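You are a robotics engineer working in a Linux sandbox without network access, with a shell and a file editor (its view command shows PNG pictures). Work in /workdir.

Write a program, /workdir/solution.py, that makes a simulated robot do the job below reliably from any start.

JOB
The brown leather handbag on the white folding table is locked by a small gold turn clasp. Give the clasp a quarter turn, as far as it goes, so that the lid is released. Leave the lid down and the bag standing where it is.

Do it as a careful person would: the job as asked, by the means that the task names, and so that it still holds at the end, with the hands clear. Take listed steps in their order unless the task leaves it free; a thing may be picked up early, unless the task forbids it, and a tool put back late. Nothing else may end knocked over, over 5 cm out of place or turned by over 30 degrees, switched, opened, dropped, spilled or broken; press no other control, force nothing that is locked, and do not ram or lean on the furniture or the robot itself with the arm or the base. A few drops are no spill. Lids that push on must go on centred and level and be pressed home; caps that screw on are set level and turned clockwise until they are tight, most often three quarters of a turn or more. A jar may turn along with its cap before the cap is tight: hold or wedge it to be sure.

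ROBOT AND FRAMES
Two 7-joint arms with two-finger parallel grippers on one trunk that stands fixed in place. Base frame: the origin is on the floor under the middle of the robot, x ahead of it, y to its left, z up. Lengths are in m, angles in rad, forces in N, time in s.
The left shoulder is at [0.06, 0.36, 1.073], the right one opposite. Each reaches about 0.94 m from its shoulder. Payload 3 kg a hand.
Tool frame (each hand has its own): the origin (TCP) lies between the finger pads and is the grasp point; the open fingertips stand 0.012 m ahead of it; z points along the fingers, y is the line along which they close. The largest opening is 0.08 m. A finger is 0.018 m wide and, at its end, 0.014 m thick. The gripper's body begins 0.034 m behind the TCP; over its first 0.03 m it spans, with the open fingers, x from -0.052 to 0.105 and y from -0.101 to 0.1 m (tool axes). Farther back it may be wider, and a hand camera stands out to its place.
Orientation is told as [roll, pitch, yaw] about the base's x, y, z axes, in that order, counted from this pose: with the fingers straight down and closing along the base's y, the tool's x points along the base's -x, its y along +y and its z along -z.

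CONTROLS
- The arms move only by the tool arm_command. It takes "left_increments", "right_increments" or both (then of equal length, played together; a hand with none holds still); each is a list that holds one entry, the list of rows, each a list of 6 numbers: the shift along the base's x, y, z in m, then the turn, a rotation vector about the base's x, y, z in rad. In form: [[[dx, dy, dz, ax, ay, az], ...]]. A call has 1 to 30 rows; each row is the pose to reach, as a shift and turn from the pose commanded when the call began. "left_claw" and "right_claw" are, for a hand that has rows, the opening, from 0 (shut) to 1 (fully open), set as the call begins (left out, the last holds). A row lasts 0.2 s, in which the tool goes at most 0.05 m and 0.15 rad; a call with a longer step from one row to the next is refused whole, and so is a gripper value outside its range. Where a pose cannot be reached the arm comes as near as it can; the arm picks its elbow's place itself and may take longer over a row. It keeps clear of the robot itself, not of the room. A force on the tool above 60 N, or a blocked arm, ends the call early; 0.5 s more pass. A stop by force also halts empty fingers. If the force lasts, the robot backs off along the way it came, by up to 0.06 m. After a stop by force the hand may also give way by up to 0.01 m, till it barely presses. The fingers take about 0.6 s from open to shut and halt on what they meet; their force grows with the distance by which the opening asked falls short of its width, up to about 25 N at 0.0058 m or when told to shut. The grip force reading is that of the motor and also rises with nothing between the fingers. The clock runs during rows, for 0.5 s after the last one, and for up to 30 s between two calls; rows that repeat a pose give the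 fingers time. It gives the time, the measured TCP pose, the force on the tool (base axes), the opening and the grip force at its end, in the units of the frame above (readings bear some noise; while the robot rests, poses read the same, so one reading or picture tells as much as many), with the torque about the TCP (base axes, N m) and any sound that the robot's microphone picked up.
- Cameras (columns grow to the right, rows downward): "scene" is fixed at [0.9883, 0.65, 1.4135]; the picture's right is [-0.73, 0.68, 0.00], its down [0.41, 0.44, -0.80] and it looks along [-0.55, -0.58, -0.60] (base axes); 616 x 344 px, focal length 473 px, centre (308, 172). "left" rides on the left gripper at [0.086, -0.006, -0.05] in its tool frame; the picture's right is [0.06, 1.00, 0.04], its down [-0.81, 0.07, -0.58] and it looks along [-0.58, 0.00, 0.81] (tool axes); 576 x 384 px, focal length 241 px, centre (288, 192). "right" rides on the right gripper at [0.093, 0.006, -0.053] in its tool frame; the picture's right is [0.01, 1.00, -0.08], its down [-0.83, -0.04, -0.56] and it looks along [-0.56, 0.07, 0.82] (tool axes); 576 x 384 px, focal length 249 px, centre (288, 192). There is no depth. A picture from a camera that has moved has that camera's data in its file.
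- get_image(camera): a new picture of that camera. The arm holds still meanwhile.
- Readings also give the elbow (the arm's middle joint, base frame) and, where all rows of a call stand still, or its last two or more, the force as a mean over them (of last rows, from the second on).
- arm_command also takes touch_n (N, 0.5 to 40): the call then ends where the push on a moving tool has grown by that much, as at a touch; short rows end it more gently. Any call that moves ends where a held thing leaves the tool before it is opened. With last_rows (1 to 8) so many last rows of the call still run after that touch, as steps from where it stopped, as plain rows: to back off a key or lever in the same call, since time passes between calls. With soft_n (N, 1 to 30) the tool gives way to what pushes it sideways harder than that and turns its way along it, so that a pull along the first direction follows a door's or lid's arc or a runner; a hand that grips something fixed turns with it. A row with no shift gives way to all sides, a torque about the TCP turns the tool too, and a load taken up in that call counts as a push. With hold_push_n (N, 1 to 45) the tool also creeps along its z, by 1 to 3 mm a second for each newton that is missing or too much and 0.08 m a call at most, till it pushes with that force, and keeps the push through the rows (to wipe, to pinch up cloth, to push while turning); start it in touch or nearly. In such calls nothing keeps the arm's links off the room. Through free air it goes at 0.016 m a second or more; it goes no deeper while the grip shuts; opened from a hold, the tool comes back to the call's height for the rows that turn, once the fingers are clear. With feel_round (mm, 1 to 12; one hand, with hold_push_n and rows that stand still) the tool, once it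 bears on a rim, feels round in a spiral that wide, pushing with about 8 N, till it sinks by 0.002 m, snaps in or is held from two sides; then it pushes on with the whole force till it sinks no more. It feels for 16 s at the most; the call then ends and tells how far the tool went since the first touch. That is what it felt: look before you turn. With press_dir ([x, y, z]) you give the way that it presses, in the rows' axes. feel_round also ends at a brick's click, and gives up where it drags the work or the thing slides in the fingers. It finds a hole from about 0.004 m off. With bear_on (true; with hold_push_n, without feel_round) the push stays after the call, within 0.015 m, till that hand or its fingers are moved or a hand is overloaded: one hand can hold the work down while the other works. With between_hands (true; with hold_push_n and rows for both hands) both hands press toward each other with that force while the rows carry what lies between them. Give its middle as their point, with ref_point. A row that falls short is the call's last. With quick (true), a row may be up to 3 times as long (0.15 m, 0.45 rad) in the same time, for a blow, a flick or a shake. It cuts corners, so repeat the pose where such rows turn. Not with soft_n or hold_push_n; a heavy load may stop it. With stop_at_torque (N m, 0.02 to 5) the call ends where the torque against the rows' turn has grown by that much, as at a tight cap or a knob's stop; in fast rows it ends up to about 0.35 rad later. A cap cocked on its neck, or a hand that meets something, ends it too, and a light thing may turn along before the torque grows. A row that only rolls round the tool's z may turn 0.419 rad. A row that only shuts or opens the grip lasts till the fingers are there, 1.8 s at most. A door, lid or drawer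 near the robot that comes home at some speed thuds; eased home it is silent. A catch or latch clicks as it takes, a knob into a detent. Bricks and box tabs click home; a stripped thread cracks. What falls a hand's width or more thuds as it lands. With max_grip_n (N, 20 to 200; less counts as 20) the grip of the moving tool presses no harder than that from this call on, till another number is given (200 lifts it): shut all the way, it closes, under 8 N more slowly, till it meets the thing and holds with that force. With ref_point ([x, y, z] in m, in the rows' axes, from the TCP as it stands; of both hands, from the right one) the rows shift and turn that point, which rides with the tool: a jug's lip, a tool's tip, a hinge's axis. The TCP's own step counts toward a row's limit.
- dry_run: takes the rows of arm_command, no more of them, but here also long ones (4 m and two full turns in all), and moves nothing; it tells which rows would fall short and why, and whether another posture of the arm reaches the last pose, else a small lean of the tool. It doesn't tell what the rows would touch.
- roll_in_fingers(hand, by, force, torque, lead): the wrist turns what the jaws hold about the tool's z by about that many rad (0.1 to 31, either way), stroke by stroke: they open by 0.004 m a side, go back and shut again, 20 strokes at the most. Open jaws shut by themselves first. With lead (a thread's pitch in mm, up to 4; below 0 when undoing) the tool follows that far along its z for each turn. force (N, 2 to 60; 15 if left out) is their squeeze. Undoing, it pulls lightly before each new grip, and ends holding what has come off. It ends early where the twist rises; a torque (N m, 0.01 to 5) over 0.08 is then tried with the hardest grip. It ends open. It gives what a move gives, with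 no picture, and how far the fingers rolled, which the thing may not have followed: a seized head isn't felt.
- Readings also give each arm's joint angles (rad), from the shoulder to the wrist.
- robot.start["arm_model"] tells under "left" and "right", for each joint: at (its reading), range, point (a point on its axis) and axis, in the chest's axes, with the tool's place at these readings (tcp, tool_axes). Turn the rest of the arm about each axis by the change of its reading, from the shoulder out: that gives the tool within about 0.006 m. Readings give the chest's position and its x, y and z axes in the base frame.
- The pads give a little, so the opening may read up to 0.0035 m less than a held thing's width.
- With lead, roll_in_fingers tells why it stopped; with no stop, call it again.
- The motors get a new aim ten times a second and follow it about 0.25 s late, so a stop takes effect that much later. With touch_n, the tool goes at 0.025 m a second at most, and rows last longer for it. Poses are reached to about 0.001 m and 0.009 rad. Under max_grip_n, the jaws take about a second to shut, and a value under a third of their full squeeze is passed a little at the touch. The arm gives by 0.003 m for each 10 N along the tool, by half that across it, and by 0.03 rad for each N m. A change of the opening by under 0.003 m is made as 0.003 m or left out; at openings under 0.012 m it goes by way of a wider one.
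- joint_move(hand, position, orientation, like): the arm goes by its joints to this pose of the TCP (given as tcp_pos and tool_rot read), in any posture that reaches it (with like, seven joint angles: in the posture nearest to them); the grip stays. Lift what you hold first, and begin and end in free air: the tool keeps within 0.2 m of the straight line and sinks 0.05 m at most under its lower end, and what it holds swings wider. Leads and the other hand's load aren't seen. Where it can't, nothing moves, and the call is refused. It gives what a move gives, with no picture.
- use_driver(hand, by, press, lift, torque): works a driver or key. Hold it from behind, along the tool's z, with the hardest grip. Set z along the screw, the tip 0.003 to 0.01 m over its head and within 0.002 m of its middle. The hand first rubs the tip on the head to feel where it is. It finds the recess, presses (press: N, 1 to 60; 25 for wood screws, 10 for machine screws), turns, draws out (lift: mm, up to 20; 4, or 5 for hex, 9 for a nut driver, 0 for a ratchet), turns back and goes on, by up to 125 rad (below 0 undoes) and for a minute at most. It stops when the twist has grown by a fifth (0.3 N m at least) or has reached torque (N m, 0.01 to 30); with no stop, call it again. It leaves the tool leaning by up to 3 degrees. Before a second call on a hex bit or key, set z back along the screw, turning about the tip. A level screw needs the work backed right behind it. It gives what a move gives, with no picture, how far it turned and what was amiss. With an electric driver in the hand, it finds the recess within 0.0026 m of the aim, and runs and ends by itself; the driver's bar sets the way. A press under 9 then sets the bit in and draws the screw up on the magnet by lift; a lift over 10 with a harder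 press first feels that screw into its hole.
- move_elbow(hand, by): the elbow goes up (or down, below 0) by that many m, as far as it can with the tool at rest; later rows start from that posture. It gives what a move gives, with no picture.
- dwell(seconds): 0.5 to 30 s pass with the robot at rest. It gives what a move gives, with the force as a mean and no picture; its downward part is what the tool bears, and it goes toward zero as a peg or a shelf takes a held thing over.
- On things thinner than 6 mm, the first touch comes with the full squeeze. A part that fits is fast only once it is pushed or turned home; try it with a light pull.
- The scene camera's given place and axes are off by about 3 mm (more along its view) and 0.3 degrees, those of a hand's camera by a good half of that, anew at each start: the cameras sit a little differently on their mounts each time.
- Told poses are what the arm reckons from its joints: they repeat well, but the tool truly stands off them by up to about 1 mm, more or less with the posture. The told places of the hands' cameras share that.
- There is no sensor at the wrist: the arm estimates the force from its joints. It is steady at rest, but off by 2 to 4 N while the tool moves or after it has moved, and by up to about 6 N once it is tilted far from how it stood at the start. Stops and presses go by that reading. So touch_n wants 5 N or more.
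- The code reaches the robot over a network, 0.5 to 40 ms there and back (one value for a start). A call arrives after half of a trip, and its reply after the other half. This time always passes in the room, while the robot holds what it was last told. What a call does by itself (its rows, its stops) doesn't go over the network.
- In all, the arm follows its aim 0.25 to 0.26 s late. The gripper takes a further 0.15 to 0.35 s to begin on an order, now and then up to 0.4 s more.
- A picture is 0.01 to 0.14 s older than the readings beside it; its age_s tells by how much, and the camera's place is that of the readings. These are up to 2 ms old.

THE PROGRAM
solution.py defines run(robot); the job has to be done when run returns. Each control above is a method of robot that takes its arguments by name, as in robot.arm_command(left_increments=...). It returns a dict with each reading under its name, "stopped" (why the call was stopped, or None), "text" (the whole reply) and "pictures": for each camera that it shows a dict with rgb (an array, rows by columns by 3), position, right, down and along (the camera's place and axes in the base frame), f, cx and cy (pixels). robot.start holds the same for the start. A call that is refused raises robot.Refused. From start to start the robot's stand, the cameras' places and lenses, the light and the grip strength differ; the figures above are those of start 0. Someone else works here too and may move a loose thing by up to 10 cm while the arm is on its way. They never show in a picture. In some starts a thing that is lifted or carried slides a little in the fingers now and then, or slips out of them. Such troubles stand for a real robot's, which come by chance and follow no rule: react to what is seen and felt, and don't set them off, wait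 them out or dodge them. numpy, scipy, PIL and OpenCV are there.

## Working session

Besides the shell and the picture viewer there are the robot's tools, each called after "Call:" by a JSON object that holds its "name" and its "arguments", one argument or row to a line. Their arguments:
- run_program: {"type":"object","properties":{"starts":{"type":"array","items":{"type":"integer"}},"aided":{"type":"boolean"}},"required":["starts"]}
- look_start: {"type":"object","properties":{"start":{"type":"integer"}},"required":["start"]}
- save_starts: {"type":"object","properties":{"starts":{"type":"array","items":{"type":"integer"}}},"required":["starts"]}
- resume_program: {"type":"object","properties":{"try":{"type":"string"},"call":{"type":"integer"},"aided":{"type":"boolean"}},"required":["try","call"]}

Start 0 reads:
clock: 0.0
left_tcp_pos: [0.513, 0.37, 1.1141]
left_tool_rot: [-0.002, -0.002, 0.0]
left_contact_force: [0.0, 0.0, 0.0]
left_torque: [0.0, 0.0, 0.0]
left_gripper_width: 0.08
left_grasp_force: 0.2
left_joint angles: [0.002, -0.318, -0.023, 2.3, -0.007, 1.157, -0.017]
left_elbow: [0.0401, 0.3619, 1.3991]
right_tcp_pos: [0.5445, 0.0008, 1.1027]
right_tool_rot: [0.0, 0.0, 0.0]
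right_contact_force: [0.0, 0.0, 0.0]
right_torque: [0.0, 0.0, 0.0]
right_gripper_width: 0.08
right_grasp_force: 0.0
right_joint angles: [0.552, 0.148, 0.094, 1.798, -0.016, 1.196, 0.651]
right_elbow: [0.165, -0.2861, 1.373]
chest position: [0.0001, 0.0001, 1.0729]
chest axes: [[1.0, 0.0, 0.0], [0.0, 1.0, 0.0], [0.0, 0.0, 1.0]]
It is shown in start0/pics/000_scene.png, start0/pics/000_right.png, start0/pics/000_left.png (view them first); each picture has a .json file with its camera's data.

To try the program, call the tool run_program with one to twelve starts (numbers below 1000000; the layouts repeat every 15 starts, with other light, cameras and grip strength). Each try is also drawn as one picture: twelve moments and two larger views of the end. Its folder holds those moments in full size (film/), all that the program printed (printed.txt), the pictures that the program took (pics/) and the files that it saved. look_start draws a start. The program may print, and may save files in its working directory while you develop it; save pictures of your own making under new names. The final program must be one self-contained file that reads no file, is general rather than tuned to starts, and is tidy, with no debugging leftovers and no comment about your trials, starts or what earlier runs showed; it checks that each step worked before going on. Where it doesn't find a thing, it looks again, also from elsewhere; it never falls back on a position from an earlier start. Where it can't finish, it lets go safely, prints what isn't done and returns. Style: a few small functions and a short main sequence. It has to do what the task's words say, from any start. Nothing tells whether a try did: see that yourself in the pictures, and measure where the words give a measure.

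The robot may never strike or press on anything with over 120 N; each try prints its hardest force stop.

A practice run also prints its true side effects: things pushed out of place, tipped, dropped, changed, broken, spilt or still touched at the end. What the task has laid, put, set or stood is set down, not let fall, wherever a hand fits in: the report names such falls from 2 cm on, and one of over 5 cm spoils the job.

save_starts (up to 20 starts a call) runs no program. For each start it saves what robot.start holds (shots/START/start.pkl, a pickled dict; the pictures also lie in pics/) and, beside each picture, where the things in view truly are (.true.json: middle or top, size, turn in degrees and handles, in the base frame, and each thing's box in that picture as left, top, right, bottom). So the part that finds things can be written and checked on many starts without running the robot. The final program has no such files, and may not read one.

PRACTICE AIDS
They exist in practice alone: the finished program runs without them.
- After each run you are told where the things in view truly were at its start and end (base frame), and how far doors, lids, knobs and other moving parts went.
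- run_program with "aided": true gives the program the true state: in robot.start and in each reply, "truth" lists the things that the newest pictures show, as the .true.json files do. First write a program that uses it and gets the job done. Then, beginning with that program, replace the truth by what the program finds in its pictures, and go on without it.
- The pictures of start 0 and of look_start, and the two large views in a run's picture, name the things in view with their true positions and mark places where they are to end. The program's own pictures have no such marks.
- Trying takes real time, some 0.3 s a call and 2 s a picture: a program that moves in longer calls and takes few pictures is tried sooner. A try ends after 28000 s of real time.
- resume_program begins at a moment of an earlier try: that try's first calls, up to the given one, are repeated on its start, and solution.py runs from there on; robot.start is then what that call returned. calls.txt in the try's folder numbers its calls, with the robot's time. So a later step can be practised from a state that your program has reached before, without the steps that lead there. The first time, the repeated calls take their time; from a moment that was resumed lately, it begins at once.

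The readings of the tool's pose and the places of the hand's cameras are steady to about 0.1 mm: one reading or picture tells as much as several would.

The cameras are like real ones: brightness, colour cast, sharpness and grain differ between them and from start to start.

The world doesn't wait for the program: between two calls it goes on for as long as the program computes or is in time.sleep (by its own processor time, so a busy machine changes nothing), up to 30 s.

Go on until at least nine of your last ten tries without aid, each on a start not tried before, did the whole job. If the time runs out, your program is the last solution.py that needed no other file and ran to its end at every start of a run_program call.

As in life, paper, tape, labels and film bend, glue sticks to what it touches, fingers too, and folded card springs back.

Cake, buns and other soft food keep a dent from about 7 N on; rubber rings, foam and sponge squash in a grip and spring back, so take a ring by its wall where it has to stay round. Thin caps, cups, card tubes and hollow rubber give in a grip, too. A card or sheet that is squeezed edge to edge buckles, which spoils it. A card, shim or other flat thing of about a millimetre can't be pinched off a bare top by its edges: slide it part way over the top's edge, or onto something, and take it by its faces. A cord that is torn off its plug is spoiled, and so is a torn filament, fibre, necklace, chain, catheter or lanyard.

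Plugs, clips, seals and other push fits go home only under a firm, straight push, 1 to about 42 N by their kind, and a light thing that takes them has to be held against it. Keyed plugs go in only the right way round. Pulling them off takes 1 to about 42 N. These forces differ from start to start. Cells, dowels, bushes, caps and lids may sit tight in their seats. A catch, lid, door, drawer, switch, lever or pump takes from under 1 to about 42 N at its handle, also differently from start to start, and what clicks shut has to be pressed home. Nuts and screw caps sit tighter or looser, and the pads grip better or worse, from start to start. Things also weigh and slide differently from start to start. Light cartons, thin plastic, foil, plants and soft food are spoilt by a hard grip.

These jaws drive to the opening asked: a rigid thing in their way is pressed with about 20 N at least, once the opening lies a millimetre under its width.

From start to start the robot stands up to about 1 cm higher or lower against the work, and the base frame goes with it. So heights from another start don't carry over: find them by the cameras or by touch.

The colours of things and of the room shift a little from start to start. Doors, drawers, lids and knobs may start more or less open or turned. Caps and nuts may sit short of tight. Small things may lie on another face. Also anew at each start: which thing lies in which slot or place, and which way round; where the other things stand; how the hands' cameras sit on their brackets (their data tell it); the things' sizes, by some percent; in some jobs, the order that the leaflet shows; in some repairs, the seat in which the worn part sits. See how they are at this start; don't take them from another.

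```bash
cd /workdir; ls -laR . | head -50; cat start0/pics/*.json
```

```text
.:
total 16
drwxr-xr-x  4 agent agent 4096 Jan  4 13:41 .
drwxr-xr-x 22 root  root  4096 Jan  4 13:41 ..
drwxr-xr-x  2 agent agent 4096 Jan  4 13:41 pics
drwxr-xr-x  3 agent agent 4096 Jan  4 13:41 start0

./pics:
total 8
drwxr-xr-x 2 agent agent 4096 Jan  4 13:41 .
drwxr-xr-x 4 agent agent 4096 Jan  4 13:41 ..

./start0:
total 12
drwxr-xr-x 3 agent agent 4096 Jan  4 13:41 .
drwxr-xr-x 4 agent agent 4096 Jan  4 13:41 ..
drwxr-xr-x 2 agent agent 4096 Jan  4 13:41 pics

./start0/pics:
total 880
drwxr-xr-x 2 agent agent   4096 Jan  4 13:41 .
drwxr-xr-x 3 agent agent   4096 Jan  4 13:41 ..
-rw-r--r-- 1 agent agent    197 Jan  1  1970 000_left.json
-rw-r--r-- 1 agent agent 278797 Jan  1  1970 000_left.png
-rw-r--r-- 1 agent agent    196 Jan  1  1970 000_right.json
-rw-r--r-- 1 agent agent 281982 Jan  1  1970 000_right.png
-rw-r--r-- 1 agent agent    196 Jan  1  1970 000_scene.json
-rw-r--r-- 1 agent agent 312614 Jan  1  1970 000_scene.png
{"position": [0.427, 0.3649, 1.1646], "right": [-0.0545, 0.9979, -0.0364], "down": [0.8105, 0.0656, 0.5819], "along": [0.5831, 0.0022, -0.8124], "f": 240.7, "cx": 288.0, "cy": 192.0, "age_s": 0.04}{"position": [0.4518, 0.0068, 1.1563], "right": [-0.0046, 0.9967, 0.0815], "down": [0.8266, -0.042, 0.5612], "along": [0.5628, 0.07, -0.8236], "f": 249.2, "cx": 288.0, "cy": 192.0, "age_s": 0.048}{"position": [0.9883, 0.65, 1.4135], "right": [-0.7308, 0.6825, 0.0], "down": [0.4094, 0.4384, -0.8002], "along": [-0.5461, -0.5848, -0.5998], "f": 472.6, "cx": 308.0, "cy": 172.0, "age_s": 0.087}
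```

View /workdir/start0/pics/000_scene.png

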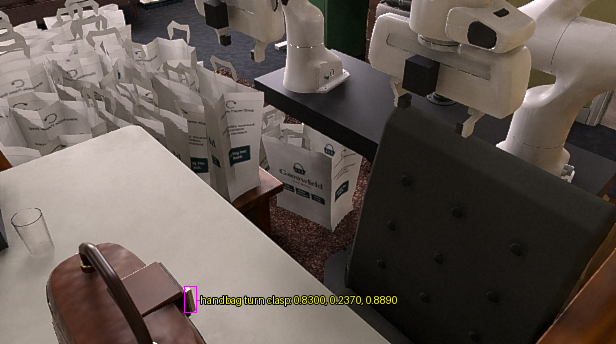

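View /workdir/start0/pics/000_right.png

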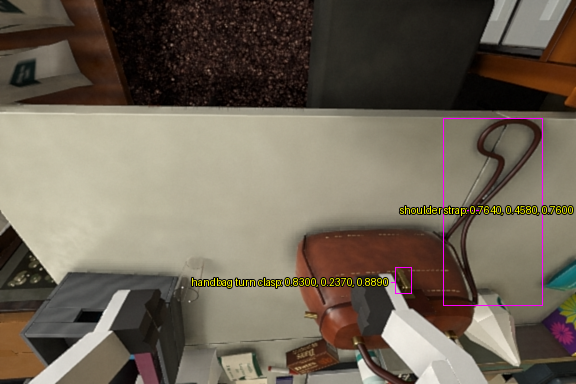

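View /workdir/start0/pics/000_left.png

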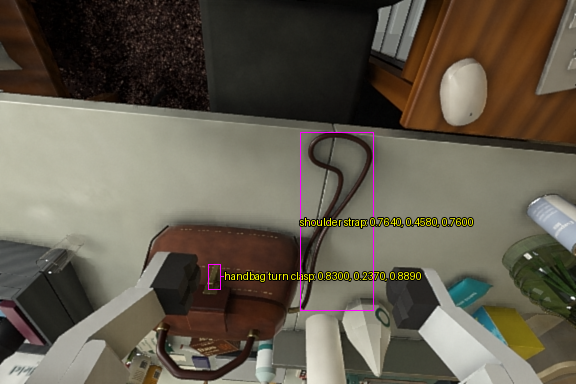

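Call:
{"name": "save_starts", "arguments": {
  "starts": [0,1,2,3,4,5,6,7,8,9,10,11,12,13,14,15,16,17,18,19]
}}

```text
shots/0: start.pkl, pics/000_scene.true.json, pics/000_right.true.json, pics/000_left.true.json
shots/1: start.pkl, pics/000_scene.true.json, pics/000_right.true.json, pics/000_left.true.json
shots/2: start.pkl, pics/000_scene.true.json, pics/000_right.true.json, pics/000_left.true.json
shots/3: start.pkl, pics/000_scene.true.json, pics/000_right.true.json, pics/000_left.true.json
shots/4: start.pkl, pics/000_scene.true.json, pics/000_right.true.json, pics/000_left.true.json
shots/5: start.pkl, pics/000_scene.true.json, pics/000_right.true.json, pics/000_left.true.json
shots/6: start.pkl, pics/000_scene.true.json, pics/000_right.true.json, pics/000_left.true.json
shots/7: start.pkl, pics/000_scene.true.json, pics/000_right.true.json, pics/000_left.true.json
shots/8: start.pkl, pics/000_scene.true.json, pics/000_right.true.json, pics/000_left.true.json
shots/9: start.pkl, pics/000_scene.true.json, pics/000_right.true.json, pics/000_left.true.json
shots/10: start.pkl, pics/000_scene.true.json, pics/000_right.true.json, pics/000_left.true.json
shots/11: start.pkl, pics/000_scene.true.json, pics/000_right.true.json, pics/000_left.true.json
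shots/12: start.pkl, pics/000_scene.true.json, pics/000_right.true.json, pics/000_left.true.json
shots/13: start.pkl, pics/000_scene.true.json, pics/000_right.true.json, pics/000_left.true.json
shots/14: start.pkl, pics/000_scene.true.json, pics/000_right.true.json, pics/000_left.true.json
shots/15: start.pkl, pics/000_scene.true.json, pics/000_right.true.json, pics/000_left.true.json
shots/16: start.pkl, pics/000_scene.true.json, pics/000_right.true.json, pics/000_left.true.json
shots/17: start.pkl, pics/000_scene.true.json, pics/000_right.true.json, pics/000_left.true.json
shots/18: start.pkl, pics/000_scene.true.json, pics/000_right.true.json, pics/000_left.true.json
shots/19: start.pkl, pics/000_scene.true.json, pics/000_right.true.json, pics/000_left.true.json
```

Call:
{"name": "look_start", "arguments": {
  "start": 1
}}

```text
clock: 0.0
left_tcp_pos: [0.4646, 0.2965, 1.1107]
left_tool_rot: [0.0, 0.0, 0.0]
left_contact_force: [0.0, 0.0, 0.0]
left_torque: [0.0, 0.0, 0.0]
left_gripper_width: 0.08
left_grasp_force: 0.1
left_joint angles: [0.065, -0.454, 0.08, 2.428, 0.04, 1.166, 0.122]
left_elbow: [-0.0049, 0.3579, 1.3929]
right_tcp_pos: [0.5692, -0.1163, 1.0618]
right_tool_rot: [0.0, 0.002, 0.0]
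right_contact_force: [0.0, 0.0, 0.0]
right_torque: [0.0, 0.0, 0.0]
right_gripper_width: 0.08
right_grasp_force: 0.1
right_joint angles: [0.367, 0.059, 0.08, 2.019, -0.005, 1.065, 0.45]
right_elbow: [0.152, -0.3181, 1.384]
chest position: [-0.0, -0.0, 1.0729]
chest axes: [[1.0, 0.0003, 0.0], [-0.0003, 1.0, 0.0], [0.0, 0.0, 1.0]]
pictures: runs/002_start1/pics/000_scene.png, runs/002_start1/pics/000_right.png, runs/002_start1/pics/000_left.png
```

```bash
cd /workdir; cat shots/0/pics/*.true.json; echo; python3 -c "
import pickle
d=pickle.load(open('shots/0/start.pkl','rb'))
for k,v in d.items():
    if k=='pictures':
        for c,p in v.items(): print(c,{a:(b if a!='rgb' else b.shape) for a,b in p.items()})
    else: print(k,repr(v))
"; ls shots/0/pics; nproc; python3 -c "import cv2,scipy,numpy;print(cv2.__version__,scipy.__version__,numpy.__version__)"; pip list 2>/dev/null
```

```text
{"time_s": 0.0, "things": [{"name": "handbag turn clasp", "centre": [0.83, 0.237, 0.889], "handles": [[0.828, 0.237, 0.886]], "moves": "turns", "axis": [1.0, -0.03, 0.0], "pivot": [0.835, 0.237, 0.882], "now": 0.0, "shut_open": [0.0, 90.0], "box": [208, 264, 220, 289]}, {"name": "shoulder strap", "centre": [0.764, 0.458, 0.76], "corners": [[0.932, 0.42, 0.796], [0.617, 0.513, 0.742], [0.605, 0.415, 0.742], [0.932, 0.42, 0.796]], "top_z": 0.894, "box": [300, 132, 373, 310]}]}{"time_s": 0.0, "things": [{"name": "handbag turn clasp", "centre": [0.83, 0.237, 0.889], "handles": [[0.828, 0.237, 0.886]], "moves": "turns", "axis": [1.0, -0.03, 0.0], "pivot": [0.835, 0.237, 0.882], "now": 0.0, "shut_open": [0.0, 90.0], "box": [395, 267, 411, 293]}, {"name": "shoulder strap", "centre": [0.764, 0.458, 0.76], "corners": [[0.932, 0.42, 0.796], [0.617, 0.513, 0.742], [0.605, 0.415, 0.742], [0.932, 0.42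, 0.796]], "top_z": 0.894, "box": [443, 118, 542, 305]}]}{"time_s": 0.0, "things": [{"name": "handbag turn clasp", "centre": [0.83, 0.237, 0.889], "handles": [[0.828, 0.237, 0.886]], "moves": "turns", "axis": [1.0, -0.03, 0.0], "pivot": [0.835, 0.237, 0.882], "now": 0.0, "shut_open": [0.0, 90.0], "box": [184, 286, 196, 312]}, {"name": "shoulder strap", "centre": [0.764, 0.458, 0.76], "corners": [[0.932, 0.42, 0.796], [0.617, 0.513, 0.742], [0.605, 0.415, 0.742], [0.932, 0.42, 0.796]], "top_z": 0.894}]}
stopped None
text 'clock: 0.0\nleft_tcp_pos: [0.513, 0.37, 1.1141]\nleft_tool_rot: [-0.002, -0.002, 0.0]\nleft_contact_force: [0.0, 0.0, 0.0]\nleft_torque: [0.0, 0.0, 0.0]\nleft_gripper_width: 0.08\nleft_grasp_force: 0.2\nleft_joint angles: [0.002, -0.318, -0.023, 2.3, -0.007, 1.157, -0.017]\nleft_elbow: [0.0401, 0.3619, 1.3991]\nright_tcp_pos: [0.5445, 0.0008, 1.1027]\nright_tool_rot: [0.0, 0.0, 0.0]\nright_contact_force: [0.0, 0.0, 0.0]\nright_torque: [0.0, 0.0, 0.0]\nright_gripper_width: 0.08\nright_grasp_force: 0.0\nright_joint angles: [0.552, 0.148, 0.094, 1.798, -0.016, 1.196, 0.651]\nright_elbow: [0.165, -0.2861, 1.373]\nchest position: [0.0001, 0.0001, 1.0729]\nchest axes: [[1.0, 0.0, 0.0], [0.0, 1.0, 0.0], [0.0, 0.0, 1.0]]'
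clock 0.0
left_tcp_pos [0.513, 0.37, 1.1141]
left_tool_rot [-0.002, -0.002, 0.0]
left_contact_force [0.0, 0.0, 0.0]
left_torque [0.0, 0.0, 0.0]
left_gripper_width 0.08
left_grasp_force 0.2
left_joint angles [0.002, -0.318, -0.023, 2.3, -0.007, 1.157, -0.017]
left_elbow [0.0401, 0.3619, 1.3991]
right_tcp_pos [0.5445, 0.0008, 1.1027]
right_tool_rot [0.0, 0.0, 0.0]
right_contact_force [0.0, 0.0, 0.0]
right_torque [0.0, 0.0, 0.0]
right_gripper_width 0.08
right_grasp_force 0.0
right_joint angles [0.552, 0.148, 0.094, 1.798, -0.016, 1.196, 0.651]
right_elbow [0.165, -0.2861, 1.373]
chest position [0.0001, 0.0001, 1.0729]
chest axes [[1.0, 0.0, 0.0], [0.0, 1.0, 0.0], [0.0, 0.0, 1.0]]
scene {'position': array([0.9883, 0.65  , 1.4135]), 'right': array([-0.7308,  0.6825,  0.    ]), 'down': array([ 0.4094,  0.4384, -0.8002]), 'along': array([-0.5461, -0.5848, -0.5998]), 'f': 472.6, 'cx': 308.0, 'cy': 172.0, 'age_s': 0.087, 'rgb': (344, 616, 3)}
right {'position': array([0.4518, 0.0068, 1.1563]), 'right': array([-0.0046,  0.9967,  0.0815]), 'down': array([ 0.8266, -0.042 ,  0.5612]), 'along': array([ 0.5628,  0.07  , -0.8236]), 'f': 249.2, 'cx': 288.0, 'cy': 192.0, 'age_s': 0.048, 'rgb': (384, 576, 3)}
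left {'position': array([0.427 , 0.3649, 1.1646]), 'right': array([-0.0545,  0.9979, -0.0364]), 'down': array([0.8105, 0.0656, 0.5819]), 'along': array([ 0.5831,  0.0022, -0.8124]), 'f': 240.7, 'cx': 288.0, 'cy': 192.0, 'age_s': 0.04, 'rgb': (384, 576, 3)}
arm_model {'left': {'at': [0.0014, -0.318, -0.02199, 2.29965, -0.00646, 1.15803, -0.01676], 'range': [[-2.86234, 2.86234], [-1.72788, 1.72788], [-2.86234, 2.86234], [0.10472, 3.03687], [-2.86234, 2.86234], [-0.57596, 3.12414], [-3.64774, 2.07694]], 'point': [[0.06, 0.36, 0.0], [0.06, 0.36, 0.0], [-0.0388, 0.3601, 0.3002], [0.0396, 0.3618, 0.3259], [0.4245, 0.3688, 0.2482], [0.4245, 0.3688, 0.2482], [0.5127, 0.3701, 0.1414]], 'axis': [[0.0, 0.0, -1.0], [0.0015, 1.0, 0.0], [0.3126, -0.0005, -0.9499], [-0.0194, 0.9998, -0.0069], [-0.9167, -0.015, 0.3994], [-0.0168, 0.9999, -0.0009], [-0.002, 0.0009, 1.0]], 'slides': [False, False, False, False, False, False, False], 'tcp': [0.5129, 0.3701, 0.0414], 'tool_axes': [[-1.0, -0.0001, -0.002], [-0.0001, 1.0, -0.0009], [0.002, -0.0009, -1.0]]}, 'right': {'at': [0.55083, 0.14888, 0.09495, 1.79717, -0.01501, 1.19503, 0.65101], 'range': [[-2.86234, 2.86234], [-1.72788, 1.72788], [-2.86234, 2.86234], [0.10472, 3.03687], [-2.86234, 2.86234], [-0.57596, 3.12414], [-3.64774, 2.07694]], 'point': [[0.06, -0.36, 0.0], [0.06, -0.36, 0.0], [0.0999, -0.3355, 0.3125], [0.1651, -0.2863, 0.3003], [0.4743, -0.0527, 0.2366], [0.4743, -0.0527, 0.2366], [0.5444, 0.0007, 0.1297]], 'axis': [[0.0, 0.0, 1.0], [-0.5233, 0.8521, 0.0], [0.1264, 0.0776, 0.9889], [-0.6009, 0.7992, 0.0141], [0.7408, 0.5634, -0.3659], [-0.6053, 0.796, 0.0001], [0.0008, 0.0007, -1.0]], 'slides': [False, False, False, False, False, False, False], 'tcp': [0.5445, 0.0007, 0.0297], 'tool_axes': [[-1.0, 0.0009, -0.0008], [0.0009, 1.0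, 0.0007], [0.0008, 0.0007, -1.0]]}}
000_left.json
000_left.png
000_left.true.json
000_right.json
000_right.png
000_right.true.json
000_scene.json
000_scene.png
000_scene.true.json
2
4.12.0 1.16.1 2.3.5
```

```bash
cd /workdir; cat > mont.py <<'E'
import pickle,json,numpy as np,cv2
from PIL import Image
for cam in ['scene','left','right']:
    ims=[]
    for s in range(15):
        d=pickle.load(open(f'shots/{s}/start.pkl','rb'))
        im=np.array(d['pictures'][cam]['rgb']).copy()
        cv2.putText(im,str(s),(5,25),0,0.9,(255,255,0),2)
        ims.append(im)
    rows=[np.hstack(ims[i:i+3]) for i in range(0,15,3)]
    Image.fromarray(np.vstack(rows)).save(f'pics/m_{cam}.png')
for s in range(20):
    d=pickle.load(open(f'shots/{s}/start.pkl','rb'))
    seen={}
    for cam in ['scene','left','right']:
        for t in json.load(open(f'shots/{s}/pics/000_{cam}.true.json')):
            pass
    print(s,d['left_tcp_pos'],d['right_tcp_pos'],d['pictures']['scene']['position'])
E
python3 mont.py
```

```text
0 [0.513, 0.37, 1.1141] [0.5445, 0.0008, 1.1027] [0.9883 0.65   1.4135]
1 [0.4646, 0.2965, 1.1107] [0.5692, -0.1163, 1.0618] [0.7321 0.6573 1.4732]
2 [0.3759, 0.3513, 1.102] [0.6596, -0.0416, 1.0136] [0.7632 0.761  1.4143]
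3 [0.4125, 0.4293, 1.0303] [0.5468, -0.0149, 1.0791] [ 0.9944 -0.2705  1.4831]
4 [0.4453, 0.3675, 1.0348] [0.4083, -0.0434, 1.0637] [ 0.7046 -0.4758  1.3725]
5 [0.3698, 0.3713, 1.1171] [0.4097, -0.0329, 1.1096] [0.7631 0.7048 1.5416]
6 [0.4948, 0.4008, 1.1123] [0.6222, -0.1401, 1.103] [0.9523 0.622  1.5445]
7 [0.4355, 0.3887, 1.1078] [0.5453, -0.0708, 1.1162] [ 0.951  -0.2703  1.5679]
8 [0.4111, 0.3319, 1.0497] [0.4078, -0.0478, 1.0994] [0.8183 0.8641 1.8185]
9 [0.4515, 0.4625, 1.0374] [0.5556, -0.0166, 1.0778] [ 0.8829 -0.1206  1.5709]
10 [0.4597, 0.3211, 1.1044] [0.4797, -0.0727, 1.0462] [ 0.9717 -0.3885  1.4486]
11 [0.447, 0.3682, 1.1018] [0.582, -0.1059, 1.0686] [ 0.9876 -0.4069  1.4233]
12 [0.4019, 0.3606, 1.0344] [0.5919, -0.0136, 1.0583] [0.7929 0.6599 1.5426]
13 [0.3614, 0.4837, 1.0437] [0.4849, 0.0022, 1.0349] [0.8895 0.7861 1.4608]
14 [0.3985, 0.3543, 1.0711] [0.6915, -0.0317, 1.0198] [0.9416 0.485  1.6004]
15 [0.439, 0.3212, 1.0953] [0.6092, 0.0017, 1.1018] [0.9045 0.6183 1.4869]
16 [0.4671, 0.3464, 1.1114] [0.4826, -0.0479, 1.0414] [0.8444 0.5375 1.6032]
17 [0.4726, 0.5018, 1.1067] [0.568, -0.0177, 1.0397] [0.9019 0.7355 1.5177]
18 [0.4466, 0.3469, 1.0493] [0.4082, -0.0435, 1.0568] [ 0.927  -0.298   1.5322]
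19 [0.3877, 0.4313, 1.0167] [0.6105, -0.0317, 1.0846] [0.7609 0.8005 1.4638]
```

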